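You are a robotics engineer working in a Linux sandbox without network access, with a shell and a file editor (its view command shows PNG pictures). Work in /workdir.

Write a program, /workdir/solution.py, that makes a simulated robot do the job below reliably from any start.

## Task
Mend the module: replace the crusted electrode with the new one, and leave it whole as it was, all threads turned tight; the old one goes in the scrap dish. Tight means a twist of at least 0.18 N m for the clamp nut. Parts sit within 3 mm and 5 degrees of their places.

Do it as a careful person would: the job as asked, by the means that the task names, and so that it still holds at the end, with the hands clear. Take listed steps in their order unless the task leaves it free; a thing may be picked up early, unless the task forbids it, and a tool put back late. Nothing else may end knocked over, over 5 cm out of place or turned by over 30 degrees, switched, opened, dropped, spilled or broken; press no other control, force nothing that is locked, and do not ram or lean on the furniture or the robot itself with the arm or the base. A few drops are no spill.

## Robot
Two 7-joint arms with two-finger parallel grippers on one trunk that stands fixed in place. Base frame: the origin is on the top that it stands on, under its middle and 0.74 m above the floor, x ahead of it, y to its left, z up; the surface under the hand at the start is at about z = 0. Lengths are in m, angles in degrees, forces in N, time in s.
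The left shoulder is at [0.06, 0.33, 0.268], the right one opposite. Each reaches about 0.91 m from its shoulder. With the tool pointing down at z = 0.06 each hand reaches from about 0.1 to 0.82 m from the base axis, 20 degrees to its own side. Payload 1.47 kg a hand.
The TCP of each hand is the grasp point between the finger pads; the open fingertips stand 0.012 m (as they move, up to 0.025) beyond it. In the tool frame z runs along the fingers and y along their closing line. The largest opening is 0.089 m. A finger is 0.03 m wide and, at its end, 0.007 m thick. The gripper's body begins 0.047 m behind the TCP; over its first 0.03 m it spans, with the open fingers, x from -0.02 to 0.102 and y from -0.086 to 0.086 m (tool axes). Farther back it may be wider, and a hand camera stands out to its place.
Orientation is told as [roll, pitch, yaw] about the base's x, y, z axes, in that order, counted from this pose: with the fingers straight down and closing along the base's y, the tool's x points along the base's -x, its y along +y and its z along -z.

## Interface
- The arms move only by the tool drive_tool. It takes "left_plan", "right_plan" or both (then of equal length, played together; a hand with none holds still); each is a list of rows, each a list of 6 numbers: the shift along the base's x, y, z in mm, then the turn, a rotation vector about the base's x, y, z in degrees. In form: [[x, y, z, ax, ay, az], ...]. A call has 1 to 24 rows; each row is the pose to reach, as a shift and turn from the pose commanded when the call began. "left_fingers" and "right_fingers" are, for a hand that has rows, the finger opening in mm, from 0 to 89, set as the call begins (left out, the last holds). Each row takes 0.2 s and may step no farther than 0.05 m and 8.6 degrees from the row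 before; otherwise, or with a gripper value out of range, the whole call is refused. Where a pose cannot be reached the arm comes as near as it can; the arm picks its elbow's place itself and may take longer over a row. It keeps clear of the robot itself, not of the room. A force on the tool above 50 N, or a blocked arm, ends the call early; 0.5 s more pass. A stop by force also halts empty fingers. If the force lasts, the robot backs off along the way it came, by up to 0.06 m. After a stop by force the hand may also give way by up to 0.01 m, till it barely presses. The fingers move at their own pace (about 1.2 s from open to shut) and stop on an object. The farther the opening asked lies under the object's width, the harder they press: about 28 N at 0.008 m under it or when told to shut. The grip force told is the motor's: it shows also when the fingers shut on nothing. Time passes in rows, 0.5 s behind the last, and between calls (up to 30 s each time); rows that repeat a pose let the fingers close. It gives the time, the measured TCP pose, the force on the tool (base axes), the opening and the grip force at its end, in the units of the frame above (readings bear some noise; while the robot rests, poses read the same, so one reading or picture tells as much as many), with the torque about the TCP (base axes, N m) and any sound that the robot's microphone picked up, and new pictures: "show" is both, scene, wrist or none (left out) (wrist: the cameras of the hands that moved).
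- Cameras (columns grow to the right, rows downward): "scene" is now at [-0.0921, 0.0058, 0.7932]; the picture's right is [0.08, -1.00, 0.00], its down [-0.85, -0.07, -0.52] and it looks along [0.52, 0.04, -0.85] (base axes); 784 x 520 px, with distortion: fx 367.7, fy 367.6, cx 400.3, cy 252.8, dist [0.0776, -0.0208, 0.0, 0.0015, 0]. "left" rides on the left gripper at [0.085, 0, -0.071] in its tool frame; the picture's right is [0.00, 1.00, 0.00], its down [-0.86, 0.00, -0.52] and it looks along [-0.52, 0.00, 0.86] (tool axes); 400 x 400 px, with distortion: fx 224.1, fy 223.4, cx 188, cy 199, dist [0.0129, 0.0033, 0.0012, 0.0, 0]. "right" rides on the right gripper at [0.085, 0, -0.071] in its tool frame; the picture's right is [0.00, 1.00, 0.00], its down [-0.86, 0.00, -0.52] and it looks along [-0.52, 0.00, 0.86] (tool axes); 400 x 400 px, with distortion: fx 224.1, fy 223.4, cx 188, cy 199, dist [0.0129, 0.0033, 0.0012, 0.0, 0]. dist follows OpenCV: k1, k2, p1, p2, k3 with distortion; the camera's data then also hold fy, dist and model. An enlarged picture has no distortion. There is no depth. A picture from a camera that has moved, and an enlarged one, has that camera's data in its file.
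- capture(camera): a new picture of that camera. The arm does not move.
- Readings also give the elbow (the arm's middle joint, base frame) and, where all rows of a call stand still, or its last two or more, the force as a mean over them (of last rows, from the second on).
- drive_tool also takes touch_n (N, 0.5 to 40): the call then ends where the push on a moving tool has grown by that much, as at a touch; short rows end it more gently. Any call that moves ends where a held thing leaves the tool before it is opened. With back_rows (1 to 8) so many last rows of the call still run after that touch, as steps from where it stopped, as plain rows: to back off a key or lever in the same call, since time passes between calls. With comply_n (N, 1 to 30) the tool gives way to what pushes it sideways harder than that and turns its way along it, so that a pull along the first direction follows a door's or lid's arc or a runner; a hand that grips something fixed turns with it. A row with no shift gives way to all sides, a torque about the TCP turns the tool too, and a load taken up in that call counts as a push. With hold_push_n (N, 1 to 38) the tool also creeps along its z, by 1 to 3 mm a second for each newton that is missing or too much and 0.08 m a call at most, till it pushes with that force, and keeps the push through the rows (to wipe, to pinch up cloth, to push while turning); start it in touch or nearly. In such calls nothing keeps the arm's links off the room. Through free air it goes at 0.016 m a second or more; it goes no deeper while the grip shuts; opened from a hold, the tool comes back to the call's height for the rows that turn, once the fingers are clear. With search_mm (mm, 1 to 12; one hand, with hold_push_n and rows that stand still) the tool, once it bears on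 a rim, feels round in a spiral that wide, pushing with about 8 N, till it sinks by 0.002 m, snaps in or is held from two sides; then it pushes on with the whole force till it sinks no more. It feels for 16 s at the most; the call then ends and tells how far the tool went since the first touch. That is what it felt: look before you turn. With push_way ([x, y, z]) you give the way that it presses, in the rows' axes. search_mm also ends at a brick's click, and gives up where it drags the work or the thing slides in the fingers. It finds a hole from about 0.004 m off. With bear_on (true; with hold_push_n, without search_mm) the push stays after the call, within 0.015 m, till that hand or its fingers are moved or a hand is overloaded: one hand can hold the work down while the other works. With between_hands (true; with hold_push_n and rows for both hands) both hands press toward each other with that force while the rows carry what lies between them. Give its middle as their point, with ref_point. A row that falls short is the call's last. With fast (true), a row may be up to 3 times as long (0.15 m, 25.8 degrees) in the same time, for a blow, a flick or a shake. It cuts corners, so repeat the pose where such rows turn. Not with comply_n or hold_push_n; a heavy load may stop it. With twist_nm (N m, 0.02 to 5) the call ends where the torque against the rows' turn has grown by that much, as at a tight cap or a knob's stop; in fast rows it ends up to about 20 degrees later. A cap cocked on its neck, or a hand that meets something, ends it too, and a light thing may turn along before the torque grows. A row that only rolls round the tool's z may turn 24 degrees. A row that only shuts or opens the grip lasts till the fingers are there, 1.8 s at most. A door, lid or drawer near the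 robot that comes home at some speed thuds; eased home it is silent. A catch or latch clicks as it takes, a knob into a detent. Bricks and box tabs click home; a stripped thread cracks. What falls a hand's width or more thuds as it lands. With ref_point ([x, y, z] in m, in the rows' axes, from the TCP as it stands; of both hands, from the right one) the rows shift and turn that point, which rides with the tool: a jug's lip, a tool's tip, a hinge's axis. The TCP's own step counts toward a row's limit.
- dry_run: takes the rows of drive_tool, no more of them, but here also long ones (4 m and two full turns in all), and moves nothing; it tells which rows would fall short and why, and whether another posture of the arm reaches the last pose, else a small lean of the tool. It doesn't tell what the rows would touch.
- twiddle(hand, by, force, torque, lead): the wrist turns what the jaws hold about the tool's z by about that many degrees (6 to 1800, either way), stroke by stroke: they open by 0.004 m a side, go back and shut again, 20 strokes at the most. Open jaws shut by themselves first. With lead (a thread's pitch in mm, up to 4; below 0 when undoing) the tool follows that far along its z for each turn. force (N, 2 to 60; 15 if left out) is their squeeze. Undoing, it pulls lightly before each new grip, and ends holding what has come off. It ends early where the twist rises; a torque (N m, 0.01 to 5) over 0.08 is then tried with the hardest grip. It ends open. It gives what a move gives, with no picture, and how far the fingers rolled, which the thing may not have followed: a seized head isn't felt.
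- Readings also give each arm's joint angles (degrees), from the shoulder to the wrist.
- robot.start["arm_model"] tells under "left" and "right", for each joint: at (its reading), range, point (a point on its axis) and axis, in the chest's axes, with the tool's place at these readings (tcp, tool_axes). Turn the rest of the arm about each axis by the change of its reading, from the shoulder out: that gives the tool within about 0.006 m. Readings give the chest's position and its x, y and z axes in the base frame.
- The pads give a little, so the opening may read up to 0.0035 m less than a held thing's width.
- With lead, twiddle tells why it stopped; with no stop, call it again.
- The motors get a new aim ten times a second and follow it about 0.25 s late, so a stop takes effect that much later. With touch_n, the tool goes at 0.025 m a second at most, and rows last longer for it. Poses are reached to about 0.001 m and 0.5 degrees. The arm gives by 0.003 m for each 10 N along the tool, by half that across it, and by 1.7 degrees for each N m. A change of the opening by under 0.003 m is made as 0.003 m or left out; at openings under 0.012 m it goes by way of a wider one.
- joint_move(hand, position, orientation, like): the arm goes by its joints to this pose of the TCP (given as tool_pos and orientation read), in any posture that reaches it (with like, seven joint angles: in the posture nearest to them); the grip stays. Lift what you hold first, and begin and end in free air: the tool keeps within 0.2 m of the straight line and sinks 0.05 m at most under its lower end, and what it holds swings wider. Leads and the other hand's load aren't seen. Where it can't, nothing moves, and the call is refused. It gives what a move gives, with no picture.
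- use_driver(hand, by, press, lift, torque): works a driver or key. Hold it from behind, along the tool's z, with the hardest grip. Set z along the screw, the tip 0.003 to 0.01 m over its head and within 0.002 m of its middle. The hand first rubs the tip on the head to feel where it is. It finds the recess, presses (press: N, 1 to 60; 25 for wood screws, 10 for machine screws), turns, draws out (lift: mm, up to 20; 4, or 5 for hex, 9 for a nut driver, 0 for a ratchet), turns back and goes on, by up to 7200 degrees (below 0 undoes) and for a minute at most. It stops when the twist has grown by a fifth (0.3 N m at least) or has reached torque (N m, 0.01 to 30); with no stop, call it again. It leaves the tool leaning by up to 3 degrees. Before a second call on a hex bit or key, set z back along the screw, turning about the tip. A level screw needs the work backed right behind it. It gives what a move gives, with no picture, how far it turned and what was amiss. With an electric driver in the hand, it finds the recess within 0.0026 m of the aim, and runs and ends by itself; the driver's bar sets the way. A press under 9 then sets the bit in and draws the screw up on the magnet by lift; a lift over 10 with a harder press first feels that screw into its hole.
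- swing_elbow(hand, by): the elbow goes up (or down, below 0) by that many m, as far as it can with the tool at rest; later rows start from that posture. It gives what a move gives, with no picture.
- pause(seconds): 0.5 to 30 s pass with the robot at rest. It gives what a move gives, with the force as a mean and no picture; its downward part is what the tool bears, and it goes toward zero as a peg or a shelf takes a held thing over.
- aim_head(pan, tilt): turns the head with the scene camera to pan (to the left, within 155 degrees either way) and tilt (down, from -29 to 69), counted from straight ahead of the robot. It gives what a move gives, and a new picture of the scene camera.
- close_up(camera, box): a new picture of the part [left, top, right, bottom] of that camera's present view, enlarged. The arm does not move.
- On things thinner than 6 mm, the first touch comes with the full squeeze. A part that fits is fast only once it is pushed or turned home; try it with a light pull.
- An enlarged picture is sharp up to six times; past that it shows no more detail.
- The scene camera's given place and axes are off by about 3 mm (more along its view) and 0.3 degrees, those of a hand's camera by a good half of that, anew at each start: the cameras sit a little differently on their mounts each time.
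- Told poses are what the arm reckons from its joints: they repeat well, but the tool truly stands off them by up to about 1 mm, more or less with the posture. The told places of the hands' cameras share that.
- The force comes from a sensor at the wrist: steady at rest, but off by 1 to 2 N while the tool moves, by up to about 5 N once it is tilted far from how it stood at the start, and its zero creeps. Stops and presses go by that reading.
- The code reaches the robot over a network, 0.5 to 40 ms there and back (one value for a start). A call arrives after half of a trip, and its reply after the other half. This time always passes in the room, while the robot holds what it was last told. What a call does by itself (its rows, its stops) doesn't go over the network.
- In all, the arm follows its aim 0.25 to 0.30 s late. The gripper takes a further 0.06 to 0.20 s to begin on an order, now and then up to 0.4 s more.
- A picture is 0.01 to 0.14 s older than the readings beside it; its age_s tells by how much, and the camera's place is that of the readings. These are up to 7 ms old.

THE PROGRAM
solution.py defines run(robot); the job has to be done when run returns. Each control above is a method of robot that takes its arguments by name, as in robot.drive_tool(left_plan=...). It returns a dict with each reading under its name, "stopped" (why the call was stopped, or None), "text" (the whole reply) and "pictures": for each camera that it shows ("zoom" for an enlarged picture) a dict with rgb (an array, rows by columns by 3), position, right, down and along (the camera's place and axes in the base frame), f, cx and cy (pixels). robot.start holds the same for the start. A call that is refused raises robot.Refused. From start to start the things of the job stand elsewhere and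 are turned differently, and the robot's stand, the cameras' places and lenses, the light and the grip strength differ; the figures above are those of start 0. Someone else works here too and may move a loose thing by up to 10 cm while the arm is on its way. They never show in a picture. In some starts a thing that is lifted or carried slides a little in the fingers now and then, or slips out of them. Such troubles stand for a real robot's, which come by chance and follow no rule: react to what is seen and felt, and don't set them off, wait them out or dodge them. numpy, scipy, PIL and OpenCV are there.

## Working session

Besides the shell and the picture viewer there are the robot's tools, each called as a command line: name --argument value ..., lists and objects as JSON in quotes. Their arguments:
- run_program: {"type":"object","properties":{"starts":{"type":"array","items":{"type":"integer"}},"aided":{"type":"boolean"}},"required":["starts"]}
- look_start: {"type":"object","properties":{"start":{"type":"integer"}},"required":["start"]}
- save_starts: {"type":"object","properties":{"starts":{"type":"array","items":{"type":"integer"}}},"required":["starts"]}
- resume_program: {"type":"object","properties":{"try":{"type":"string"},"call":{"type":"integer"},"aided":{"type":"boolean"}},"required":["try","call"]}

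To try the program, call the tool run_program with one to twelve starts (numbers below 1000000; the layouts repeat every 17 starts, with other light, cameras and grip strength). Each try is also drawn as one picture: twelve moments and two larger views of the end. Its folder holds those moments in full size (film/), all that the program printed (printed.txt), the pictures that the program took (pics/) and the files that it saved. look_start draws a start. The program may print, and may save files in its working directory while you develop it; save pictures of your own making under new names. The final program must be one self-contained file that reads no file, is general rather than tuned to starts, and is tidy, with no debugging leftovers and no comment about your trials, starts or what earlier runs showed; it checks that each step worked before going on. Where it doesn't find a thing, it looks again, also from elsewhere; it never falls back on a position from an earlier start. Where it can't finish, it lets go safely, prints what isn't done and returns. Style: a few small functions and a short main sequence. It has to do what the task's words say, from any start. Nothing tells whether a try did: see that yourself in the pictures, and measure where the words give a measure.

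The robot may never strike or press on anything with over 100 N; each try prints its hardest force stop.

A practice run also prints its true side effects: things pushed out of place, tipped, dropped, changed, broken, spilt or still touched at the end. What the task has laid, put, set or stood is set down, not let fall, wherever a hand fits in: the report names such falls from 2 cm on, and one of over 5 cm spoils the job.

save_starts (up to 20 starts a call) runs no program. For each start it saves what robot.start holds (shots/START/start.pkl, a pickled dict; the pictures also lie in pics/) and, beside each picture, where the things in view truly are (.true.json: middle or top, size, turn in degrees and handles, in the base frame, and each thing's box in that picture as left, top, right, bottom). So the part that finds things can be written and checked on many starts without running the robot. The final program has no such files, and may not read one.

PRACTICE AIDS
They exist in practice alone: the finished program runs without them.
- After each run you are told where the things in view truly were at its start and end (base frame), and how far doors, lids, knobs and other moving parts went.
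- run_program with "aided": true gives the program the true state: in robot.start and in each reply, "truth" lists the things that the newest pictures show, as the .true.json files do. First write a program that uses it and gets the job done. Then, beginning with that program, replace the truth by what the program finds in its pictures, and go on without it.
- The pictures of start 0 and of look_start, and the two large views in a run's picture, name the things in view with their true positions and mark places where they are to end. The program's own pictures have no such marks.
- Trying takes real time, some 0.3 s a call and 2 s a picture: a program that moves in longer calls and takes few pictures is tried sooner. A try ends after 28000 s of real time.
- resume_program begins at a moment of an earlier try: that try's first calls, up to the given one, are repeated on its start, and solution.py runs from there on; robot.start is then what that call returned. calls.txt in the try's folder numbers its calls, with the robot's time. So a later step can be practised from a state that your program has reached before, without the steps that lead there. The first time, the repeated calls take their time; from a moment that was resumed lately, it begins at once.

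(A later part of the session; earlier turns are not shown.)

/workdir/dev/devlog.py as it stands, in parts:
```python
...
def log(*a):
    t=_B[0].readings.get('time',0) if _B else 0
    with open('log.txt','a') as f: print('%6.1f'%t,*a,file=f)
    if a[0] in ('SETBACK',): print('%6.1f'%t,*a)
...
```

run_program --starts '[578,579,581,582,583,585,587,588,590,591,592,594]' --aided true

```text
start 578: the program ran to its end; ended at 1122 s after 583 calls; force stops 0; side effects: none; picture: runs/030_start578/film.png
truly, at the start (base frame, m): electrode module middle [0.478, -0.039, 0.061], turned 167.0 degrees; sodium electrode middle [0.533, -0.051, 0.076], turned 167.0 degrees; new electrode middle [0.732, 0.093, 0.023], turned -27.0 degrees; chloride electrode middle [0.478, -0.039, 0.076], turned 167.0 degrees; calcium electrode middle [0.451, -0.033, 0.076], turned 167.0 degrees; reference electrode middle [0.424, -0.027, 0.076], turned 167.0 degrees; clamp bar middle [0.478, -0.039, 0.105], turned 167.0 degrees; clamp nut middle [0.564, -0.058, 0.119], turned 167.0 degrees; clamp nut middle [0.392, -0.02, 0.119], turned 167.0 degrees; electrode cover middle [0.478, -0.039, 0.1], turned 167.0 degrees; crusted electrode middle [0.506, -0.045, 0.076], turned 167.0 degrees; dish top [0.226, -0.074, 0.004], turned 142.0 degrees; module leaflet middle [0.558, -0.283, 0.133], turned -166.0 degrees; scrap dish middle [0.226, -0.074, 0.013], turned 142.0 degrees
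truly, at the end (base frame, m): electrode module middle [0.477, -0.038, 0.061], turned 167.0 degrees; sodium electrode middle [0.532, -0.051, 0.076], turned 167.0 degrees; new electrode middle [0.505, -0.044, 0.076], turned -13.0 degrees; chloride electrode middle [0.477, -0.038, 0.076], turned 167.0 degrees; calcium electrode middle [0.45, -0.032, 0.076], turned 167.0 degrees; reference electrode middle [0.423, -0.026, 0.076], turned 167.0 degrees; clamp bar middle [0.478, -0.039, 0.105], turned 167.0 degrees; clamp nut middle [0.563, -0.058, 0.119], turned 1.0 degrees; clamp nut middle [0.392, -0.019, 0.119], turned 23.0 degrees; electrode cover middle [0.477, -0.038, 0.1], turned 167.0 degrees; crusted electrode middle [0.225, -0.077, 0.027], turned -174.0 degrees; dish top [0.226, -0.075, 0.004], turned 142.0 degrees; module leaflet middle [0.558, -0.283, 0.133], turned -166.0 degrees
 196.8 SETBACK staged flip
 335.0 SETBACK staged drop of the bar
 485.7 SETBACK staged drop of the new electrode
 669.1 SETBACK the nut is not where it was
1010.0 SETBACK the cover has moved
1021.1 SETBACK the cover is not where it was

start 579: the program ran to its end; ended at 1184 s after 665 calls; force stops 0; side effects: none; picture: runs/030_start579/film.png
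truly, at the start (base frame, m): electrode module middle [0.6, -0.156, 0.061], turned 110.0 degrees; sodium electrode middle [0.62, -0.208, 0.076], turned 110.0 degrees; new electrode middle [0.609, -0.346, 0.023], turned 44.0 degrees; chloride electrode middle [0.6, -0.156, 0.076], turned 110.0 degrees; calcium electrode middle [0.591, -0.129, 0.076], turned 110.0 degrees; reference electrode middle [0.581, -0.103, 0.076], turned 110.0 degrees; clamp bar middle [0.6, -0.155, 0.105], turned 110.0 degrees; clamp nut middle [0.631, -0.238, 0.119], turned 110.0 degrees; clamp nut middle [0.57, -0.073, 0.119], turned 110.0 degrees; electrode cover middle [0.6, -0.156, 0.1], turned 110.0 degrees; crusted electrode middle [0.61, -0.182, 0.076], turned 110.0 degrees; dish top [0.556, 0.083, 0.004], turned -12.0 degrees; module leaflet middle [0.416, -0.205, 0.133], turned 92.0 degrees; scrap dish middle [0.556, 0.083, 0.013], turned -12.0 degrees
truly, at the end (base frame, m): electrode module middle [0.6, -0.155, 0.061], turned 110.0 degrees; sodium electrode middle [0.62, -0.208, 0.076], turned 110.0 degrees; new electrode middle [0.61, -0.181, 0.076], turned 111.0 degrees; chloride electrode middle [0.601, -0.155, 0.076], turned 110.0 degrees; calcium electrode middle [0.591, -0.129, 0.076], turned 110.0 degrees; reference electrode middle [0.581, -0.103, 0.076], turned 110.0 degrees; clamp bar middle [0.601, -0.155, 0.105], turned 110.0 degrees; clamp nut middle [0.631, -0.238, 0.119], turned -173.0 degrees; clamp nut middle [0.57, -0.073, 0.119], turned -112.0 degrees; electrode cover middle [0.6, -0.155, 0.1], turned 110.0 degrees; crusted electrode middle [0.553, 0.084, 0.027], turned 129.0 degrees; dish top [0.556, 0.083, 0.004], turned -12.0 degrees; module leaflet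 middle [0.416, -0.205, 0.133], turned 92.0 degrees
 377.4 SETBACK staged drop of the crusted electrode
 484.5 SETBACK staged drop of the crusted electrode
 691.5 SETBACK staged drop of the nut
1068.7 SETBACK staged drop of the cover

start 581: the program ran to its end; ended at 1200 s after 461 calls; force stops 0; side effects: none; picture: runs/030_start581/film.png
truly, at the start (base frame, m): electrode module middle [0.585, -0.004, 0.061], turned 148.0 degrees; sodium electrode middle [0.632, -0.034, 0.076], turned 148.0 degrees; new electrode middle [0.745, 0.125, 0.023], turned -98.0 degrees; chloride electrode middle [0.585, -0.004, 0.076], turned 148.0 degrees; calcium electrode middle [0.561, 0.011, 0.076], turned 148.0 degrees; reference electrode middle [0.538, 0.026, 0.076], turned 148.0 degrees; clamp bar middle [0.585, -0.004, 0.105], turned 148.0 degrees; clamp nut middle [0.659, -0.051, 0.119], turned 148.0 degrees; clamp nut middle [0.51, 0.043, 0.119], turned 148.0 degrees; electrode cover middle [0.585, -0.004, 0.1], turned 148.0 degrees; crusted electrode middle [0.608, -0.019, 0.076], turned 148.0 degrees; dish top [0.295, 0.094, 0.004], turned -69.0 degrees; module leaflet middle [0.546, -0.279, 0.133], turned -169.0 degrees; scrap dish middle [0.295, 0.094, 0.013], turned -69.0 degrees
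truly, at the end (base frame, m): electrode module middle [0.585, -0.004, 0.061], turned 148.0 degrees; sodium electrode middle [0.632, -0.034, 0.076], turned 148.0 degrees; new electrode middle [0.163, -0.043, 0.011], turned 100.0 degrees; chloride electrode middle [0.584, -0.004, 0.076], turned 147.0 degrees; calcium electrode middle [0.561, 0.011, 0.076], turned 148.0 degrees; reference electrode middle [0.537, 0.026, 0.076], turned 148.0 degrees; clamp bar middle [0.161, 0.051, 0.006], turned 140.0 degrees; clamp nut middle [0.502, 0.171, 0.008], turned -45.0 degrees; clamp nut middle [0.405, 0.13, 0.008], turned 46.0 degrees; electrode cover middle [0.34, -0.089, 0.055], turned 180.0 degrees; crusted electrode middle [0.612, -0.013, 0.082], turned 146.0 degrees; dish top [0.295, 0.094, 0.004], turned -69.0 degrees; module leaflet middle [0.546, -0.279, 0.133], turned -169.0 degrees
 281.2 SETBACK staged drop of the nut
 363.1 SETBACK staged drop of the crusted electrode
 522.2 SETBACK the right arm finds no clear way
 690.0 SETBACK the right arm finds no clear way
 790.0 SETBACK the right arm finds no clear way
 924.7 SETBACK the right arm finds no clear way
1106.0 SETBACK the crusted electrode finds no rest there
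1116.8 SETBACK the crusted electrode finds no rest there
1134.5 SETBACK the crusted electrode finds no rest there
1150.6 SETBACK the crusted electrode finds no rest there
1167.0 SETBACK the crusted electrode finds no rest there
1186.0 SETBACK the crusted electrode finds no rest there
1186.0 SETBACK there is no room to set the crusted electrode down
Stopped because there is no room to set the crusted electrode down. Not done: scrap the crusted electrode, fit the new electrode, put the bar on, screw a nut tight, screw a nut tight, put the cover on, draw the hands back

start 582: the program ran to its end; ended at 1223 s after 671 calls; force stops 0; side effects: none; picture: runs/030_start582/film.png
truly, at the start (base frame, m): electrode module middle [0.209, 0.074, 0.061], turned -142.0 degrees; sodium electrode middle [0.253, 0.108, 0.076], turned -142.0 degrees; new electrode middle [0.189, 0.37, 0.023], turned -36.0 degrees; chloride electrode middle [0.209, 0.074, 0.076], turned -142.0 degrees; calcium electrode middle [0.187, 0.057, 0.076], turned -142.0 degrees; reference electrode middle [0.164, 0.04, 0.076], turned -142.0 degrees; clamp bar middle [0.209, 0.074, 0.105], turned -142.0 degrees; clamp nut middle [0.278, 0.128, 0.119], turned -142.0 degrees; clamp nut middle [0.139, 0.02, 0.119], turned -142.0 degrees; electrode cover middle [0.209, 0.074, 0.1], turned -142.0 degrees; crusted electrode middle [0.231, 0.091, 0.076], turned -142.0 degrees; dish top [0.202, -0.191, 0.004], turned -83.0 degrees; module leaflet middle [0.497, 0.09, 0.133], turned -82.0 degrees; scrap dish middle [0.202, -0.191, 0.013], turned -83.0 degrees
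truly, at the end (base frame, m): electrode module middle [0.208, 0.074, 0.061], turned -142.0 degrees; sodium electrode middle [0.253, 0.109, 0.076], turned -142.0 degrees; new electrode middle [0.231, 0.092, 0.076], turned 38.0 degrees; chloride electrode middle [0.208, 0.075, 0.076], turned -143.0 degrees; calcium electrode middle [0.186, 0.057, 0.076], turned -142.0 degrees; reference electrode middle [0.164, 0.04, 0.076], turned -142.0 degrees; clamp bar middle [0.208, 0.074, 0.105], turned -142.0 degrees; clamp nut middle [0.278, 0.128, 0.119], turned -94.0 degrees; clamp nut middle [0.139, 0.021, 0.119], turned 179.0 degrees; electrode cover middle [0.208, 0.074, 0.1], turned -142.0 degrees; crusted electrode middle [0.201, -0.191, 0.027], turned 142.0 degrees; dish top [0.202, -0.192, 0.004], turned -83.0 degrees; black electrode plate middle [0.29, -0.427, 0.038], turned -90.0 degrees; module leaflet middle [0.497, 0.09, 0.133], turned -82.0 degrees
  45.8 SETBACK staged drop of the cover
 361.8 SETBACK staged drop of the nut
 510.7 SETBACK staged drop of the crusted electrode
 648.0 SETBACK staged drop of the new electrode

start 583: the program ran to its end; ended at 1786 s after 867 calls; force stops 0; side effects: none; picture: runs/030_start583/film.png
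truly, at the start (base frame, m): electrode module middle [0.387, 0.332, 0.061], turned -152.0 degrees; sodium electrode middle [0.436, 0.358, 0.076], turned -152.0 degrees; new electrode middle [0.221, 0.503, 0.023], turned -107.0 degrees; chloride electrode middle [0.387, 0.332, 0.076], turned -152.0 degrees; calcium electrode middle [0.362, 0.319, 0.076], turned -152.0 degrees; reference electrode middle [0.337, 0.306, 0.076], turned -152.0 degrees; clamp bar middle [0.387, 0.332, 0.105], turned -152.0 degrees; clamp nut middle [0.465, 0.373, 0.119], turned -152.0 degrees; clamp nut middle [0.309, 0.291, 0.119], turned -152.0 degrees; electrode cover middle [0.387, 0.332, 0.1], turned -152.0 degrees; crusted electrode middle [0.412, 0.345, 0.076], turned -152.0 degrees; dish top [0.168, 0.116, 0.004], turned 168.0 degrees; module leaflet middle [0.413, -0.001, 0.133], turned -129.0 degrees; scrap dish middle [0.168, 0.116, 0.013], turned 168.0 degrees
truly, at the end (base frame, m): electrode module middle [0.386, 0.332, 0.061], turned -152.0 degrees; sodium electrode middle [0.436, 0.358, 0.076], turned -152.0 degrees; new electrode middle [0.221, 0.503, 0.023], turned -107.0 degrees; chloride electrode middle [0.386, 0.332, 0.076], turned -152.0 degrees; calcium electrode middle [0.361, 0.319, 0.076], turned -152.0 degrees; reference electrode middle [0.336, 0.306, 0.076], turned -152.0 degrees; clamp bar middle [0.386, 0.332, 0.105], turned -152.0 degrees; clamp nut middle [0.464, 0.373, 0.119], turned -152.0 degrees; clamp nut middle [0.315, 0.295, 0.125], turned -66.0 degrees; electrode cover middle [0.5, 0.549, 0.055], turned 180.0 degrees; crusted electrode middle [0.411, 0.345, 0.076], turned -152.0 degrees; dish top [0.168, 0.116, 0.004], turned 168.0 degrees
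  52.0 SETBACK staged drop of the cover
 245.6 SETBACK staged drop of the nut
 374.1 SETBACK joint_move was refused: it found no way there; nothing moved
 506.4 SETBACK the nut is nowhere to be seen
 630.2 SETBACK joint_move was refused: it found no way there; nothing moved
 750.2 SETBACK the nut is nowhere to be seen
 925.6 SETBACK the nut is nowhere to be seen
1068.6 SETBACK the nut is nowhere to be seen
1228.7 SETBACK the nut is nowhere to be seen
1373.4 SETBACK the nut is nowhere to be seen
1495.8 SETBACK joint_move was refused: it found no way there; nothing moved
1597.5 SETBACK joint_move was refused: it found no way there; nothing moved
1770.0 SETBACK the nut is nowhere to be seen
Stopped because the nut is nowhere to be seen. Not done: take a nut off, take a nut off, take the bar off, find the crusted electrode, scrap the crusted electrode, fit the new electrode, put the bar on, screw a nut tight, screw a nut tight, put the cover on, draw the hands back

start 585: the program ran to its end; ended at 1668 s after 1007 calls; force stops 0; side effects: none; picture: runs/030_start585/film.png
truly, at the start (base frame, m): electrode module middle [0.457, 0.087, 0.061], turned 171.0 degrees; sodium electrode middle [0.512, 0.078, 0.076], turned 171.0 degrees; new electrode middle [0.741, 0.163, 0.023], turned -174.0 degrees; chloride electrode middle [0.457, 0.087, 0.076], turned 171.0 degrees; calcium electrode middle [0.429, 0.091, 0.076], turned 171.0 degrees; reference electrode middle [0.401, 0.096, 0.076], turned 171.0 degrees; clamp bar middle [0.457, 0.087, 0.105], turned 171.0 degrees; clamp nut middle [0.544, 0.073, 0.119], turned 171.0 degrees; clamp nut middle [0.37, 0.101, 0.119], turned 171.0 degrees; electrode cover middle [0.457, 0.087, 0.1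], turned 171.0 degrees; crusted electrode middle [0.484, 0.083, 0.076], turned 171.0 degrees; dish top [0.161, 0.083, 0.004], turned 163.0 degrees; module leaflet middle [0.418, -0.18, 0.133], turned 161.0 degrees; scrap dish middle [0.161, 0.083, 0.013], turned 163.0 degrees
truly, at the end (base frame, m): electrode module middle [0.456, 0.088, 0.061], turned 171.0 degrees; sodium electrode middle [0.511, 0.079, 0.076], turned 171.0 degrees; new electrode middle [0.741, 0.163, 0.023], turned -174.0 degrees; chloride electrode middle [0.456, 0.088, 0.076], turned 171.0 degrees; calcium electrode middle [0.428, 0.092, 0.076], turned 171.0 degrees; reference electrode middle [0.401, 0.096, 0.076], turned 171.0 degrees; clamp bar middle [0.699, 0.288, 0.006], turned 140.0 degrees; clamp nut middle [0.685, 0.013, 0.008], turned -128.0 degrees; clamp nut middle [0.559, -0.069, 0.008], turned -2.0 degrees; electrode cover middle [0.46, 0.27, 0.055], turned -1.0 degrees; crusted electrode middle [0.474, 0.406, 0.013], turned -40.0 degrees; dish top [0.161, 0.083, 0.004], turned 163.0 degrees; module leaflet middle [0.418, -0.18, 0.133], turned 161.0 degrees
 170.8 SETBACK staged drop of the nut
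 353.2 SETBACK staged drop of the nut
 449.2 SETBACK staged drop of the crusted electrode
 550.4 SETBACK staged drop of the crusted electrode
 718.4 SETBACK the crusted electrode cannot be stood within reach
 825.0 SETBACK the crusted electrode cannot be stood within reach
 934.5 SETBACK the crusted electrode cannot be stood within reach
1043.4 SETBACK the crusted electrode cannot be stood within reach
1148.8 SETBACK the crusted electrode cannot be stood within reach
1257.6 SETBACK the crusted electrode cannot be stood within reach
1325.1 SETBACK the crusted electrode has moved
1446.7 SETBACK the crusted electrode cannot be stood within reach
1555.9 SETBACK the crusted electrode cannot be stood within reach
1664.1 SETBACK the crusted electrode cannot be stood within reach
Stopped because the crusted electrode cannot be stood within reach. Not done: scrap the crusted electrode, fit the new electrode, put the bar on, screw a nut tight, screw a nut tight, put the cover on, draw the hands back

start 587: the program ran to its end; ended at 1111 s after 607 calls; force stops 0; side effects: none; picture: runs/030_start587/film.png
truly, at the start (base frame, m): electrode module middle [0.279, 0.176, 0.061], turned -102.0 degrees; sodium electrode middle [0.291, 0.23, 0.076], turned -102.0 degrees; new electrode middle [0.18, 0.341, 0.023], turned -168.0 degrees; chloride electrode middle [0.279, 0.176, 0.076], turned -102.0 degrees; calcium electrode middle [0.274, 0.148, 0.076], turned -102.0 degrees; reference electrode middle [0.268, 0.121, 0.076], turned -102.0 degrees; clamp bar middle [0.279, 0.176, 0.105], turned -102.0 degrees; clamp nut middle [0.298, 0.262, 0.119], turned -102.0 degrees; clamp nut middle [0.261, 0.09, 0.119], turned -102.0 degrees; electrode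 cover middle [0.279, 0.176, 0.1], turned -102.0 degrees; crusted electrode middle [0.285, 0.203, 0.076], turned -102.0 degrees; dish top [0.226, -0.174, 0.004], turned -119.0 degrees; module leaflet middle [0.515, 0.025, 0.133], turned -97.0 degrees; scrap dish middle [0.226, -0.174, 0.013], turned -119.0 degrees
truly, at the end (base frame, m): electrode module middle [0.279, 0.176, 0.061], turned -102.0 degrees; sodium electrode middle [0.291, 0.231, 0.076], turned -102.0 degrees; new electrode middle [0.285, 0.203, 0.076], turned -103.0 degrees; chloride electrode middle [0.279, 0.176, 0.076], turned -102.0 degrees; calcium electrode middle [0.273, 0.148, 0.076], turned -102.0 degrees; reference electrode middle [0.267, 0.121, 0.076], turned -102.0 degrees; clamp bar middle [0.279, 0.175, 0.105], turned -102.0 degrees; clamp nut middle [0.298, 0.262, 0.119], turned -5.0 degrees; clamp nut middle [0.26, 0.09, 0.119], turned 48.0 degrees; electrode cover middle [0.279, 0.176, 0.1], turned -102.0 degrees; crusted electrode middle [0.225, -0.175, 0.027], turned -119.0 degrees; dish top [0.227, -0.174, 0.004], turned -119.0 degrees
 295.2 SETBACK staged flip
 466.5 SETBACK staged drop of the new electrode
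 621.7 SETBACK staged drop of the nut
 840.8 SETBACK the left arm fell short: stopped (left hand): the arm was blocked; the commanded pose is now the measured one
 848.2 SETBACK the left arm fell short: stopped (left hand): the arm was blocked; the commanded pose is now the measured one
 864.4 SETBACK the nut is not where it was

start 588: the program ran to its end; ended at 630 s after 343 calls; force stops 0; side effects: none; picture: runs/030_start588/film.png
truly, at the start (base frame, m): electrode module middle [0.237, 0.072, 0.061], turned -127.0 degrees; sodium electrode middle [0.27, 0.117, 0.076], turned -127.0 degrees; new electrode middle [0.01, -0.149, 0.023], turned 4.0 degrees; chloride electrode middle [0.237, 0.072, 0.076], turned -127.0 degrees; calcium electrode middle [0.22, 0.049, 0.076], turned -127.0 degrees; reference electrode middle [0.204, 0.027, 0.076], turned -127.0 degrees; clamp bar middle [0.237, 0.072, 0.105], turned -127.0 degrees; clamp nut middle [0.29, 0.142, 0.119], turned -127.0 degrees; clamp nut middle [0.185, 0.001, 0.119], turned -127.0 degrees; electrode cover middle [0.237, 0.072, 0.1], turned -127.0 degrees; crusted electrode middle [0.254, 0.094, 0.076], turned -127.0 degrees; dish top [0.221, -0.215, 0.004], turned -85.0 degrees; module leaflet middle [0.512, -0.109, 0.133], turned -93.0 degrees; scrap dish middle [0.221, -0.215, 0.013], turned -85.0 degrees
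truly, at the end (base frame, m): electrode module middle [0.236, 0.073, 0.061], turned -127.0 degrees; sodium electrode middle [0.27, 0.117, 0.076], turned -127.0 degrees; new electrode middle [0.035, -0.16, 0.023], turned -22.0 degrees; chloride electrode middle [0.237, 0.072, 0.076], turned -127.0 degrees; calcium electrode middle [0.22, 0.05, 0.076], turned -127.0 degrees; reference electrode middle [0.203, 0.028, 0.076], turned -127.0 degrees; clamp bar middle [0.461, 0.389, 0.006], turned -180.0 degrees; clamp nut middle [0.359, 0.01, 0.008], turned -55.0 degrees; clamp nut middle [0.32, -0.051, 0.008], turned -43.0 degrees; electrode cover middle [0.399, 0.27, 0.055], turned 160.0 degrees; crusted electrode middle [0.219, -0.215, 0.027], turned -174.0 degrees; dish top [0.221, -0.216, 0.004], turned -85.0 degrees; module leaflet middle [0.512, -0.109, 0.133], turned -93.0 degrees
 357.4 SETBACK staged drop of the crusted electrode
 448.0 SETBACK staged drop of the crusted electrode
 532.4 SETBACK joint_move was refused: it found no way there; nothing moved
 563.2 SETBACK staged drop of the new electrode
 577.3 SETBACK the left arm finds no clear way
 582.0 SETBACK the left arm finds no clear way
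 586.8 SETBACK the left arm finds no clear way
 591.6 SETBACK the left arm finds no clear way
 596.6 SETBACK the left arm finds no clear way
 601.4 SETBACK the left arm finds no clear way
 607.3 SETBACK the left arm finds no clear way
 613.1 SETBACK the left arm finds no clear way
 618.2 SETBACK the left arm finds no clear way
 622.8 SETBACK the left arm finds no clear way
Stopped because the left arm finds no clear way. Not done: fit the new electrode, put the bar on, screw a nut tight, screw a nut tight, put the cover on, draw the hands back

start 590: the program ran to its end; ended at 1155 s after 592 calls; force stops 0; side effects: none; picture: runs/030_start590/film.png
truly, at the start (base frame, m): electrode module middle [0.171, -0.092, 0.061], turned -88.0 degrees; sodium electrode middle [0.169, -0.036, 0.076], turned -88.0 degrees; new electrode middle [0.182, 0.113, 0.023], turned 97.0 degrees; chloride electrode middle [0.171, -0.092, 0.076], turned -88.0 degrees; calcium electrode middle [0.172, -0.12, 0.076], turned -88.0 degrees; reference electrode middle [0.173, -0.148, 0.076], turned -88.0 degrees; clamp bar middle [0.171, -0.092, 0.105], turned -88.0 degrees; clamp nut middle [0.168, -0.004, 0.119], turned -88.0 degrees; clamp nut middle [0.174, -0.18, 0.119], turned -88.0 degrees; electrode cover middle [0.171, -0.092, 0.1], turned -88.0 degrees; crusted electrode middle [0.17, -0.064, 0.076], turned -88.0 degrees; dish top [0.289, -0.304, 0.004], turned 137.0 degrees; module leaflet middle [0.548, -0.325, 0.133], turned -70.0 degrees; scrap dish middle [0.289, -0.304, 0.013], turned 137.0 degrees
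truly, at the end (base frame, m): electrode module middle [0.171, -0.094, 0.061], turned -88.0 degrees; sodium electrode middle [0.169, -0.038, 0.076], turned -88.0 degrees; new electrode middle [0.17, -0.066, 0.076], turned 92.0 degrees; chloride electrode middle [0.171, -0.094, 0.076], turned -88.0 degrees; calcium electrode middle [0.171, -0.122, 0.076], turned -88.0 degrees; reference electrode middle [0.172, -0.15, 0.076], turned -88.0 degrees; clamp bar middle [0.171, -0.093, 0.105], turned -88.0 degrees; clamp nut middle [0.168, -0.006, 0.119], turned 104.0 degrees; clamp nut middle [0.174, -0.182, 0.119], turned -155.0 degrees; electrode cover middle [0.171, -0.094, 0.1], turned -88.0 degrees; crusted electrode middle [0.296, -0.312, 0.027], turned 2.0 degrees; dish top [0.29, -0.304, 0.004], turned 137.0 degrees; module leaflet middle [0.548, -0.325, 0.133], turned -70.0 degrees; scrap dish middle [0.29, -0.304, 0.013], turned 137.0 degrees
  47.7 SETBACK staged drop of the cover
 355.0 SETBACK staged drop of the nut
 432.2 SETBACK staged drop of the bar
 533.6 SETBACK staged drop of the crusted electrode

start 591: the program ran to its end; ended at 1126 s after 606 calls; force stops 0; side effects: none; picture: runs/030_start591/film.png
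truly, at the start (base frame, m): electrode module middle [0.534, 0.06, 0.061], turned 168.0 degrees; sodium electrode middle [0.589, 0.048, 0.076], turned 168.0 degrees; new electrode middle [0.854, 0.133, 0.023], turned 51.0 degrees; chloride electrode middle [0.534, 0.06, 0.076], turned 168.0 degrees; calcium electrode middle [0.507, 0.066, 0.076], turned 168.0 degrees; reference electrode middle [0.479, 0.072, 0.076], turned 168.0 degrees; clamp bar middle [0.534, 0.06, 0.105], turned 168.0 degrees; clamp nut middle [0.62, 0.041, 0.119], turned 168.0 degrees; clamp nut middle [0.448, 0.079, 0.119], turned 168.0 degrees; electrode cover middle [0.534, 0.06, 0.1], turned 168.0 degrees; crusted electrode middle [0.561, 0.054, 0.076], turned 168.0 degrees; dish top [0.282, 0.16, 0.004], turned -94.0 degrees; module leaflet middle [0.574, -0.183, 0.133], turned 177.0 degrees; scrap dish middle [0.282, 0.16, 0.013], turned -94.0 degrees
truly, at the end (base frame, m): electrode module middle [0.533, 0.061, 0.061], turned 168.0 degrees; sodium electrode middle [0.587, 0.049, 0.076], turned 168.0 degrees; new electrode middle [0.56, 0.055, 0.076], turned 168.0 degrees; chloride electrode middle [0.533, 0.061, 0.076], turned 168.0 degrees; calcium electrode middle [0.505, 0.067, 0.076], turned 168.0 degrees; reference electrode middle [0.478, 0.073, 0.076], turned 168.0 degrees; clamp bar middle [0.532, 0.061, 0.105], turned 168.0 degrees; clamp nut middle [0.619, 0.042, 0.119], turned -133.0 degrees; clamp nut middle [0.447, 0.08, 0.119], turned -160.0 degrees; electrode cover middle [0.533, 0.061, 0.1], turned 168.0 degrees; crusted electrode middle [0.284, 0.161, 0.027], turned 39.0 degrees; dish top [0.283, 0.159, 0.004], turned -94.0 degrees; module leaflet middle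 [0.574, -0.183, 0.133], turned 177.0 degrees
 170.0 SETBACK staged drop of the nut
 385.1 SETBACK staged drop of the crusted electrode
 475.2 SETBACK staged drop of the crusted electrode
 573.2 SETBACK staged drop of the new electrode

start 592: the program ran to its end; ended at 1900 s after 969 calls; force stops 0; side effects: none; picture: runs/030_start592/film.png
truly, at the start (base frame, m): electrode module middle [0.475, 0.149, 0.061], turned -156.0 degrees; sodium electrode middle [0.526, 0.172, 0.076], turned -156.0 degrees; new electrode middle [0.849, -0.05, 0.023], turned -171.0 degrees; chloride electrode middle [0.475, 0.149, 0.076], turned -156.0 degrees; calcium electrode middle [0.45, 0.137, 0.076], turned -156.0 degrees; reference electrode middle [0.424, 0.126, 0.076], turned -156.0 degrees; clamp bar middle [0.475, 0.149, 0.105], turned -156.0 degrees; clamp nut middle [0.555, 0.185, 0.119], turned -156.0 degrees; clamp nut middle [0.395, 0.113, 0.119], turned -156.0 degrees; electrode cover middle [0.475, 0.149, 0.1], turned -156.0 degrees; crusted electrode middle [0.501, 0.16, 0.076], turned -156.0 degrees; dish top [0.161, 0.047, 0.004], turned 174.0 degrees; module leaflet middle [0.445, -0.264, 0.133], turned -162.0 degrees
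truly, at the end (base frame, m): electrode module middle [0.474, 0.151, 0.061], turned -155.0 degrees; sodium electrode middle [0.524, 0.175, 0.076], turned -155.0 degrees; new electrode middle [0.499, 0.163, 0.076], turned 25.0 degrees; chloride electrode middle [0.473, 0.151, 0.076], turned -155.0 degrees; calcium electrode middle [0.448, 0.139, 0.076], turned -155.0 degrees; reference electrode middle [0.423, 0.127, 0.076], turned -155.0 degrees; clamp bar middle [0.474, 0.151, 0.105], turned -155.0 degrees; clamp nut middle [0.554, 0.188, 0.119], turned -123.0 degrees; clamp nut middle [0.394, 0.114, 0.119], turned -26.0 degrees; electrode cover middle [0.474, 0.151, 0.1], turned -155.0 degrees; crusted electrode middle [0.16, 0.044, 0.027], turned -140.0 degrees; dish top [0.161, 0.047, 0.004], turned 174.0 degrees; module leaflet middle [0.445, -0.264, 0.133], turned -162.0 degrees
  50.4 SETBACK the cover slipped out of the fingers
 227.8 SETBACK staged flip
 325.2 SETBACK staged drop of the nut
 503.7 SETBACK the nut does not come off
 708.9 SETBACK the new electrode slipped out of the fingers
 856.5 SETBACK the new electrode slipped out of the fingers
 920.6 SETBACK staged drop of the new electrode
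 985.4 SETBACK the new electrode slipped out of the fingers
1085.7 SETBACK staged drop of the new electrode
1182.6 SETBACK the new electrode is not where it was
1253.0 SETBACK staged drop of the new electrode
1470.0 SETBACK the nut is not where it was

start 594: the program ran to its end; ended at 1601 s after 593 calls; force stops 0; side effects: none; picture: runs/030_start594/film.png
truly, at the start (base frame, m): electrode module middle [0.463, -0.09, 0.061], turned 8.0 degrees; sodium electrode middle [0.407, -0.097, 0.076], turned 8.0 degrees; new electrode middle [0.116, -0.159, 0.023], turned -14.0 degrees; chloride electrode middle [0.463, -0.09, 0.076], turned 8.0 degrees; calcium electrode middle [0.491, -0.086, 0.076], turned 8.0 degrees; reference electrode middle [0.518, -0.082, 0.076], turned 8.0 degrees; clamp bar middle [0.463, -0.09, 0.105], turned 8.0 degrees; clamp nut middle [0.376, -0.102, 0.119], turned 8.0 degrees; clamp nut middle [0.55, -0.078, 0.119], turned 8.0 degrees; electrode cover middle [0.463, -0.09, 0.1], turned 8.0 degrees; crusted electrode middle [0.435, -0.094, 0.076], turned 8.0 degrees; dish top [0.677, 0.073, 0.004], turned -32.0 degrees; module leaflet middle [0.343, 0.15, 0.133], turned 13.0 degrees; scrap dish middle [0.677, 0.073, 0.013], turned -32.0 degrees
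truly, at the end (base frame, m): electrode module middle [0.463, -0.09, 0.061], turned 8.0 degrees; sodium electrode middle [0.407, -0.097, 0.076], turned 8.0 degrees; new electrode middle [0.116, -0.159, 0.023], turned -14.0 degrees; chloride electrode middle [0.463, -0.09, 0.076], turned 8.0 degrees; calcium electrode middle [0.491, -0.086, 0.076], turned 8.0 degrees; reference electrode middle [0.518, -0.082, 0.076], turned 8.0 degrees; clamp bar middle [0.468, -0.131, 0.051], turned 5.0 degrees; clamp nut middle [0.36, -0.23, 0.008], turned 66.0 degrees; clamp nut middle [0.259, -0.109, 0.008], turned 103.0 degrees; electrode cover middle [0.561, -0.25, 0.055], turned 0.0 degrees; crusted electrode middle [0.435, -0.094, 0.076], turned 8.0 degrees; dish top [0.677, 0.073, 0.004], turned -32.0 degrees; module leaflet middle [0.343, 0.15, 0.133], turned 13.0 degrees
  51.0 SETBACK staged drop of the cover
 218.4 SETBACK staged drop of the nut
 277.3 SETBACK staged flip
 371.9 SETBACK staged drop of the nut
 480.4 SETBACK staged drop of the bar
 546.8 SETBACK the right arm finds no clear way
 615.4 SETBACK the right arm finds no clear way
 685.9 SETBACK the right arm finds no clear way
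 756.6 SETBACK the right arm finds no clear way
 902.0 SETBACK the bar is nowhere to be seen
 978.9 SETBACK the right arm finds no clear way
1047.2 SETBACK the right arm finds no clear way
1191.9 SETBACK the bar is nowhere to be seen
1268.2 SETBACK the right arm finds no clear way
1429.9 SETBACK the bar is nowhere to be seen
1576.3 SETBACK the bar is nowhere to be seen
Stopped because the bar is nowhere to be seen. Not done: take the bar off, find the crusted electrode, scrap the crusted electrode, fit the new electrode, put the bar on, screw a nut tight, screw a nut tight, put the cover on, draw the hands back
```

```bash
cd /workdir && cat > dev/lg.sh <<'E'
#!/bin/bash
# lg.sh RUN START FROM TO : condensed log
awk -v a=$3 -v b=$4 '$1>=a && $1<=b' /workdir/runs/$1_start$2/log.txt | grep -v -E "stroke|settle|gap nut|locate module|red in|locate dish|lifted|straddle${5:+|$5}" | awk '/^ *[0-9.]+ +-?[01]\.[0-9]+ \[/{n++; if(n>2) next} !/^ *[0-9.]+ +-?[01]\.[0-9]+ \[/{n=0} {print}' | sed "s/'centre': //g; s/truth err/te/; s/electrode/el/g" | cut -c1-150
E
chmod +x dev/lg.sh; grep -h "inspect" runs/030_start*/log.txt | awk '{$1="";print}' | uniq | grep -v "tilt': 0}\]$" | sed "s/'centre': //g; s/electrode/el/g" | cut -c1-140 | uniq | head -30; echo; grep -h collar runs/030*/log.txt | awk '{printf "%s ", $3}'; echo; echo 585; dev/lg.sh 030 585 449 700 "travel|carry" | head -36
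```

```text
 inspect crusted el [{[0.612, -0.013, 0.082], 'yaw': 146.0, 'tilt': 67}]
 inspect nut [{[0.464, 0.373, 0.119], 'yaw': -152.0, 'tilt': 0}, {[0.315, 0.295, 0.125], 'yaw': -66.0, 'tilt': 60}]
 inspect crusted el [{[0.606, 0.17, 0.013], 'yaw': -82.0, 'tilt': 90}]
 inspect new el [{[0.303, 0.082, 0.013], 'yaw': -91.0, 'tilt': 90}]
 inspect new el [{[0.693, 0.133, 0.011], 'yaw': -169.0, 'tilt': 90}]
 inspect new el [{[0.687, 0.129, 0.011], 'yaw': -173.0, 'tilt': 90}]
 inspect new el [{[0.491, 0.262, 0.011], 'yaw': 63.0, 'tilt': 90}]
 inspect new el [{[0.271, 0.126, 0.011], 'yaw': 119.0, 'tilt': 90}]
 inspect new el [{[0.286, 0.124, 0.011], 'yaw': 116.0, 'tilt': 90}]

-0.01 -0.12 0.01 -0.03 -0.01 0.01 -0.02 -0.01 -0.01 0.0 -0.03 0.0 -0.0 -0.0 0.0 -0.01 
585
 449.2 slip crusted el at [0.484 0.084 0.098] staged
 449.2 SETBACK staged drop of the crusted el
 466.1 inspect crusted el [{[0.484, 0.084, 0.076], 'yaw': 171.0, 'tilt': 0}]
 466.1     0.66 [0.485 0.083 0.053] tilt 0 te 0.6 -0.5 yaw 1.5 z 0.076/0.076 tilt 0/0
 466.1     0.57 [0.486 0.082 0.054] tilt 4 te 1.4 -1.3 yaw 1.2 z 0.076/0.076 tilt 0/4
 495.3 take crusted el left lean 0 tilt 0
 507.5 gap crusted el 0.026 27.7 [ 0.2 -0.2  0.1]
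 507.5 hold crusted el 0.19 (0.2 -0.6 -0.0 | 0.0 0.0 -1.3) knob [-0.3 -0.  13.6]
 520.4 set_down crusted el True (1.0 -0.5 -0.1 | -0.1 -0.3 0.1) [0.62 0.19 0.  ] 0
 533.3 locate crusted el 0.91 (0.4 -0.9 -0.0 | 0.0 -0.0 -0.3) te 0.4 -0.7 yaw -0.3 z 0.023/0.023 tilt 0/0
 533.3 take crusted el left lean 0 tilt 0
 540.5 locate crusted el 0.85 (-0.8 -0.0 -0.0 | 0.0 0.0 0.4) te -0.4 -0.7 yaw 0.1 z 0.023/0.023 tilt 0/0
 546.5 gap crusted el 0.026 28.2 [0.2 0.  0.4]
 546.5 hold crusted el 0.49 (1.4 1.1 0.0 | -0.0 0.0 -3.4) knob [ 0.1 -0.  13.7]
 550.4 slip crusted el at [0.612 0.18  0.016] staged
 550.4 SETBACK staged drop of the crusted el
 571.2 inspect crusted el [{[0.606, 0.17, 0.013], 'yaw': -82.0, 'tilt': 90}]
 571.2     0.63 [0.629 0.174 0.013] tilt 90 te 0.8 0.2 yaw 3.3 z 0.013/0.013 tilt 90/90
 571.2     0.53 [0.63  0.174 0.014] tilt 92 te 0.9 0.3 yaw -14.5 z 0.013/0.013 tilt 90/92
 603.8 locate crusted el 0.85 (1.1 0.3 -0.0 | -0.0 0.0 -0.4) te 1.8 0.7 yaw -52.3 z 0.013/0.013 tilt 90/90
 603.8 take crusted el left lean 30 tilt 90
 611.2 locate crusted el 0.73 (-1.5 0.4 -0.0 | 0.0 -0.0 -0.5) te 0.3 1.3 yaw -25.3 z 0.013/0.013 tilt 90/90
 618.6 gap crusted el 0.022 27.8 [-0.9  0.3 -0.1]
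 618.6 hold crusted el 0.07 (0.3 -1.9 0.2 | 3.0 -0.0 -5.2) knob [-4.4  0.  17.3]
 633.6 set_down crusted el True (0.5 -0.6 0.2 | 0.2 0.2 0.1) [0.488 0.423 0.013] 90
 643.6 locate crusted el 0.71 (0.9 -0.8 -0.0 | -0.0 0.0 0.0) te -0.2 0.7 yaw -90.0 z 0.013/0.013 tilt 90/90
 643.6 take crusted el left lean 0 tilt 90
 651.3 locate crusted el 0.56 (0.1 0.2 -0.0 | 0.0 -0.0 0.1) te -0.1 0.9 yaw -89.9 z 0.013/0.013 tilt 90/90
 657.2 gap crusted el 0.022 27.7 [-0.1 -0.2  0.5]
 657.2 hold crusted el 0.36 (-0.9 0.4 0.0 | 0.0 0.0 0.8) knob [ 3.7  0.  12.5]
 662.8 set_down crusted el True (0.3 -0.3 -0.1 | 0.0 -0.0 -0.0) [0.488 0.423 0.013] 90
 669.2 locate crusted el 0.76 (0.3 0.5 -0.0 | 0.0 0.0 1.5) te -0.2 0.5 yaw 83.1 z 0.013/0.013 tilt 90/90
 669.2 take crusted el left lean 0 tilt 90
 676.7 locate crusted el 0.56 (0.1 0.1 -0.0 | 0.0 -0.0 0.1) te -0.1 0.6 yaw -5.5 z 0.013/0.013 tilt 90/90
 683.9 gap crusted el 0.022 27.9 [0.1 0.1 0.3]
 683.9 hold crusted el 0.35 (-0.9 0.5 -0.0 | 0.0 0.0 -2.9) knob [ 3.6 -0.  12.8]
```

```bash
cd /workdir && echo 588; dev/lg.sh 030 588 525 590 "carry|hold" | head -24; echo 583;  dev/lg.sh 030 583 245 290 "travel|carry" | head -8; echo 594;  dev/lg.sh 030 594 480 550 "travel|carry" | head -12; echo 581; dev/lg.sh 030 581 363 1110 "travel|carry|sweep|hold" | grep -v -E "^ *[0-9.]+ +-?0\.[0-3]" | cut -c1-120 | head -40
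```

```text
588
 532.4 SETBACK joint_move was refused: it found no way there; nothing moved
 545.1 locate new el 1.0 (-0.9 -1.8 -0.0 | 0.0 -0.0 -2.0) te -0.0 1.1 yaw -0.4 z 0.023/0.023 tilt 0/0
 545.1 take new el right lean 45 tilt 0
 551.8 locate new el 0.92 (-0.1 0.1 -0.0 | 0.0 0.0 0.4) te -0.1 1.2 yaw -0.0 z 0.023/0.023 tilt 0/0
 558.5 gap new el 0.026 27.6 [-0.7 -1.7 -2. ]
 563.2 slip new el at [ 0.028 -0.16   0.019] staged
 563.2 SETBACK staged drop of the new el
 573.3 travel left [13.1, 13.13, 13.16, 13.19, 13.34, 13.45] 84 13.1 2
 577.3 travel left [77.33, 85.99, 90.23, 81.03, 71.99, 82.3] 83 69.17 5
 577.3 SETBACK the left arm finds no clear way
 577.3 travel left [15.89, 15.92, 15.95, 15.98, 14.25, 14.17] 71 14.17 4
 582.0 travel left [76.81, 85.65, 89.79, 80.97, 71.96, 82.29] 84 69.0 5
 582.0 SETBACK the left arm finds no clear way
 582.0 travel left [15.12, 15.15, 15.18, 15.21, 14.2, 14.16] 75 14.16 4
 586.8 travel left [76.96, 85.48, 89.64, 81.0, 72.26, 82.3] 83 69.69 6
 586.8 SETBACK the left arm finds no clear way
 586.8 travel left [15.22, 15.25, 15.28, 15.31, 14.21, 14.17] 78 14.17 4
583
 245.6 slip nut at [0.308 0.291 0.137] staged
 245.6 SETBACK staged drop of the nut
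 262.0 inspect nut [{[0.464, 0.373, 0.119], 'yaw': -152.0, 'tilt': 0}, {[0.315, 0.295, 0.125], 'yaw': -66.0, 'tilt': 60}]
 262.0     0.40 [0.396 0.307 0.114] tilt 90 te 75.7 20.1 yaw -83.6 z 0.125/0.114 tilt 60/90
 262.0     0.25 [0.367 0.293 0.114] tilt 90 te 47.5 5.8 yaw -79.9 z 0.125/0.114 tilt 60/90
 262.0 sweep nut []
 273.7 sweep nut ['0.68 0.485 -0.229', '0.62 0.557 0.436', '0.51 0.577 -0.502', '0.50 0.299 0.501']
 286.4 inspect nut [{[0.464, 0.373, 0.119], 'yaw': -152.0, 'tilt': 0}, {[0.315, 0.295, 0.125], 'yaw': -66.0, 'tilt': 60}]
594
 480.4   sound thud
 480.4 slip bar at [ 0.463 -0.09   0.133] staged
 480.4 SETBACK staged drop of the bar
 498.0 inspect bar [{[0.468, -0.131, 0.051], 'yaw': 5.0, 'tilt': 0}]
 498.0     0.35 [ 0.463 -0.092  0.099] tilt 0 te -5.2 38.7 yaw 4.4 z 0.051/0.105 tilt 0/0
 498.0     0.28 [ 0.463 -0.09   0.09 ] tilt 0 te -5.5 41.2 yaw 3.2 z 0.051/0.096 tilt 0/0
 498.0 sweep bar []
 535.0 sweep bar []
 546.8 sweep bar ['0.51 0.002 0.295', '0.51 0.002 0.295', '0.51 -0.086 -0.049', '0.51 -0.086 -0.049']
 546.8 SETBACK the right arm finds no clear way
581
 363.1 slip crusted el at [ 0.607 -0.019  0.088] staged
 363.1 SETBACK staged drop of the crusted el
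 382.2 inspect crusted el [{[0.612, -0.013, 0.082], 'yaw': 146.0, 'tilt': 67}]
 435.7 inspect crusted el [{[0.612, -0.013, 0.082], 'yaw': 146.0, 'tilt': 67}]
 473.1 inspect crusted el [{[0.612, -0.013, 0.082], 'yaw': 146.0, 'tilt': 67}]
 522.2 SETBACK the right arm finds no clear way
 548.2 inspect crusted el [{[0.612, -0.013, 0.082], 'yaw': 146.0, 'tilt': 67}]
 604.8 inspect crusted el [{[0.612, -0.013, 0.082], 'yaw': 146.0, 'tilt': 67}]
 630.2 inspect crusted el [{[0.612, -0.013, 0.082], 'yaw': 146.0, 'tilt': 67}]
 630.2     0.42 [0.756 0.157 0.002] tilt 43 te 140.3 154.5 yaw -64.5 z 0.082/0.019 tilt 67/43
 690.0 SETBACK the right arm finds no clear way
 717.5 inspect crusted el [{[0.612, -0.013, 0.082], 'yaw': 146.0, 'tilt': 67}]
 773.2 inspect crusted el [{[0.612, -0.013, 0.082], 'yaw': 146.0, 'tilt': 67}]
 790.0 SETBACK the right arm finds no clear way
 820.1 inspect crusted el [{[0.612, -0.013, 0.082], 'yaw': 146.0, 'tilt': 67}]
 873.5 inspect crusted el [{[0.612, -0.013, 0.082], 'yaw': 146.0, 'tilt': 67}]
 873.5     0.45 [0.757 0.158 0.004] tilt 45 te 140.6 154.9 yaw -64.9 z 0.082/0.020 tilt 67/45
 908.5 inspect crusted el [{[0.612, -0.013, 0.082], 'yaw': 146.0, 'tilt': 67}]
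 924.7 SETBACK the right arm finds no clear way
 954.0 inspect crusted el [{[0.612, -0.013, 0.082], 'yaw': 146.0, 'tilt': 67}]
1008.7 inspect crusted el [{[0.612, -0.013, 0.082], 'yaw': 146.0, 'tilt': 67}]
1035.5 inspect crusted el [{[0.612, -0.013, 0.082], 'yaw': 146.0, 'tilt': 67}]
1035.5     0.46 [0.756 0.157 0.002] tilt 43 te 140.3 154.5 yaw -64.7 z 0.082/0.019 tilt 67/43
1071.6 locate crusted el 0.42 (-3.9 -3.6 0.0 | -0.0 -0.0 0.1) te 136.4 150.9 yaw -64.6 z 0.082/0.019 tilt 67/43
1071.6    sighted 0.57 (-18.9 -60.6 -0.0 | -0.0 0.0 178.3) te 129.8 124.0 yaw -66.4 z 0.082/0.019 tilt 67/43
1073.8 locate crusted el 0.8 (-0.8 0.6 0.0 | 0.0 0.0 0.0) te 129.0 124.5 yaw -66.4 z 0.082/0.019 tilt 67/43
1073.8 take crusted el left lean 5 tilt 43
1081.2 locate crusted el 0.65 (0.7 -1.8 0.0 | 0.0 -0.0 0.3) te 129.6 122.7 yaw -66.1 z 0.082/0.019 tilt 67/43
1088.7 gap crusted el 0.0261 28.0 [ 0.  -0.2  1.1]
1106.0 set_down crusted el False (-0.2 0.2 -7.7 | 0.1 -0.1 0.0) [0.38 0.21 0.  ] 0
1106.0 SETBACK the crusted el finds no rest there
```

```bash
cd /workdir && grep -h -B4 "slipped out" runs/030_start592/log.txt | grep -v SETBACK | sed "s/stopped in row/row/; s/(.*hand): the held.*//" | cut -c1-130; dev/lg.sh 030 592 325 504 "travel|carry" | head -12;  grep -h -E "tug|stroke" runs/030_start592/log.txt | awk '$1>325 && $1<504' | cut -c1-90 | sed -n '1,6p;$p'; echo; dev/lg.sh 030 587 825 866 | cut -c1-140|head; grep -h "inspect nut" runs/030*/log.txt | sed "s/'centre': //g; s/'yaw': [-0-9.]*, //g; s/inspect nut//" | awk '{$1="";print}' | uniq | cut -c1-110
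```

```text
  48.7   sound pop
  48.7 lifted [ 0.1  0.1 -1.8]
  48.7 carry cover 22 up to 0.262, ends 0.017 over
  50.4 slip cover at [0.475 0.15  0.14 ] row 6 
--
 687.8 hold new electrode 0.65 (0.1 0.9 0.1 | -0.2 -0.0 0.2) knob [-4.6 -0.  17.9]
 689.0 lifted [-0.2  0.3  0. ]
 689.0 carry new electrode 73 up to 0.188, ends 0.016 over
 708.9 slip new electrode at [0.3   0.11  0.016] row 22 
--
 852.8 hold new electrode 0.46 (0.7 -0.4 0.0 | -0.0 -0.0 0.1) knob [-0. -0. 14.]
 853.9 lifted [-0.1  0.4 -0.1]
 853.9 carry new electrode 27 up to 0.168, ends 0.065 over
 856.5 slip new electrode at [0.646 0.133 0.047] row 11 
--
 981.4 lifted [ 0.3  0.2 -0.1]
 981.4 carry new electrode 54 up to 0.165, ends 0.016 over
 985.4   sound thud
 985.4 slip new electrode at [0.593 0.093 0.11 ] row 17 
 325.2 slip nut at [0.555 0.186 0.147] staged
 325.2 SETBACK staged drop of the nut
 341.7 inspect nut [{[0.555, 0.185, 0.125], 'yaw': 24.0, 'tilt': 0}, {[0.36, 0.23, 0.008], 'yaw': 32.0, 'tilt': 0}]
 341.7     0.79 [0.555 0.186 0.117] tilt 0 te -0.3 0.6 yaw -5.6 z 0.125/0.125 tilt 0/0
 341.7     0.65 [0.555 0.186 0.117] tilt 1 te -0.2 0.7 yaw -4.2 z 0.125/0.125 tilt 0/1
 368.0 tug 0 [-0.6 -0.1  0. ]
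 378.9 tug 1 [-0.8  0.1  0.2]
 389.0 tug 2 [-0.4  0.1 -0.1]
 398.9 tug 3 [-0.4  0.1  0.2]
 410.0 tug 4 [-0.8  0.3  0.3]
 422.2 tug 5 [-0.7 -0.5  0.3]
 432.5 tug 6 [-1.7  0.   0. ]
 366.8 stroke 260 6.0 [-1.3 -0.1  0.3] -0.3 None
 368.0 tug 0 [-0.6 -0.1  0. ]
 377.6 stroke 260 6.0 [ 0.1 -0.7  0.3] -0.32 None
 378.9 tug 1 [-0.8  0.1  0.2]
 387.8 stroke 260 6.0 [ 1.1  0.  -0.1] -0.34 None
 389.0 tug 2 [-0.4  0.1 -0.1]
 496.9 tug 12 [-0.4 -0.3  0.3]

 837.6 carry blocked stopped in row 21 (left hand): the arm was blocked; the commanded pose is now the measured one [ -25.6   65.6   -3.2   
 840.8 SETBACK the left arm fell short: stopped (left hand): the arm was blocked; the commanded pose is now the measured one
 840.8 carry nut 13 up to 0.038, ends 0.020 over
 845.0 carry blocked stopped in row 3 (left hand): the arm was blocked; the commanded pose is now the measured one [ -26.2   62.3   -1.9   5
 848.2 SETBACK the left arm fell short: stopped (left hand): the arm was blocked; the commanded pose is now the measured one
 848.2 carry nut 11 up to 0.038, ends 0.020 over
 858.1 set_down nut True (-0.3 -0.7 7.2 | 0.0 0.0 0.2) [0.621 0.386 0.014] 90
 864.4 locate nut 0.06 (-3.3 -3.2 -0.0 | 0.0 -0.0 0.7) te -3.9 25.6 yaw 82.3 z 0.008/0.014 tilt 0/90
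 864.4 SETBACK the nut is not where it was
 [{[0.32, -0.15, 0.008], 'tilt': 0}, {[0.617, 0.098, 0.008], 'tilt': 0}]
 [{[0.709, -0.386, 0.008], 'tilt': 0}, {[0.681, -0.489, 0.008], 'tilt': 0}]
 [{[0.502, 0.171, 0.008], 'tilt': 0}, {[0.405, 0.13, 0.008], 'tilt': 0}]
 [{[0.278, 0.128, 0.125], 'tilt': 0}, {[0.302, -0.03, 0.008], 'tilt': 0}]
 [{[0.464, 0.373, 0.119], 'tilt': 0}, {[0.315, 0.295, 0.125], 'tilt': 60}]
 [{[0.543, 0.074, 0.119], 'tilt': 0}, {[0.369, 0.101, 0.125], 'tilt': 0}]
 [{[0.685, 0.013, 0.008], 'tilt': 0}, {[0.559, -0.069, 0.008], 'tilt': 0}]
 [{[0.18, -0.009, 0.008], 'tilt': 0}, {[0.319, -0.025, 0.008], 'tilt': 0}]
 [{[0.621, 0.349, 0.008], 'tilt': 0}, {[0.26, 0.09, 0.119], 'tilt': 0}]
 [{[0.321, -0.15, 0.008], 'tilt': 0}, {[0.173, -0.181, 0.125], 'tilt': 0}]
 [{[0.62, 0.041, 0.119], 'tilt': 0}, {[0.405, -0.011, 0.008], 'tilt': 0}]
 [{[0.555, 0.185, 0.125], 'tilt': 0}, {[0.36, 0.23, 0.008], 'tilt': 0}]
 [{[0.554, 0.188, 0.125], 'tilt': 0}, {[0.36, 0.23, 0.008], 'tilt': 0}]
 [{[0.32, 0.011, 0.008], 'tilt': 0}, {[0.399, -0.039, 0.008], 'tilt': 0}]
 [{[0.376, -0.102, 0.125], 'tilt': 0}, {[0.55, -0.078, 0.119], 'tilt': 0}]
 [{[0.36, -0.23, 0.008], 'tilt': 0}, {[0.55, -0.078, 0.125], 'tilt': 0}]
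```

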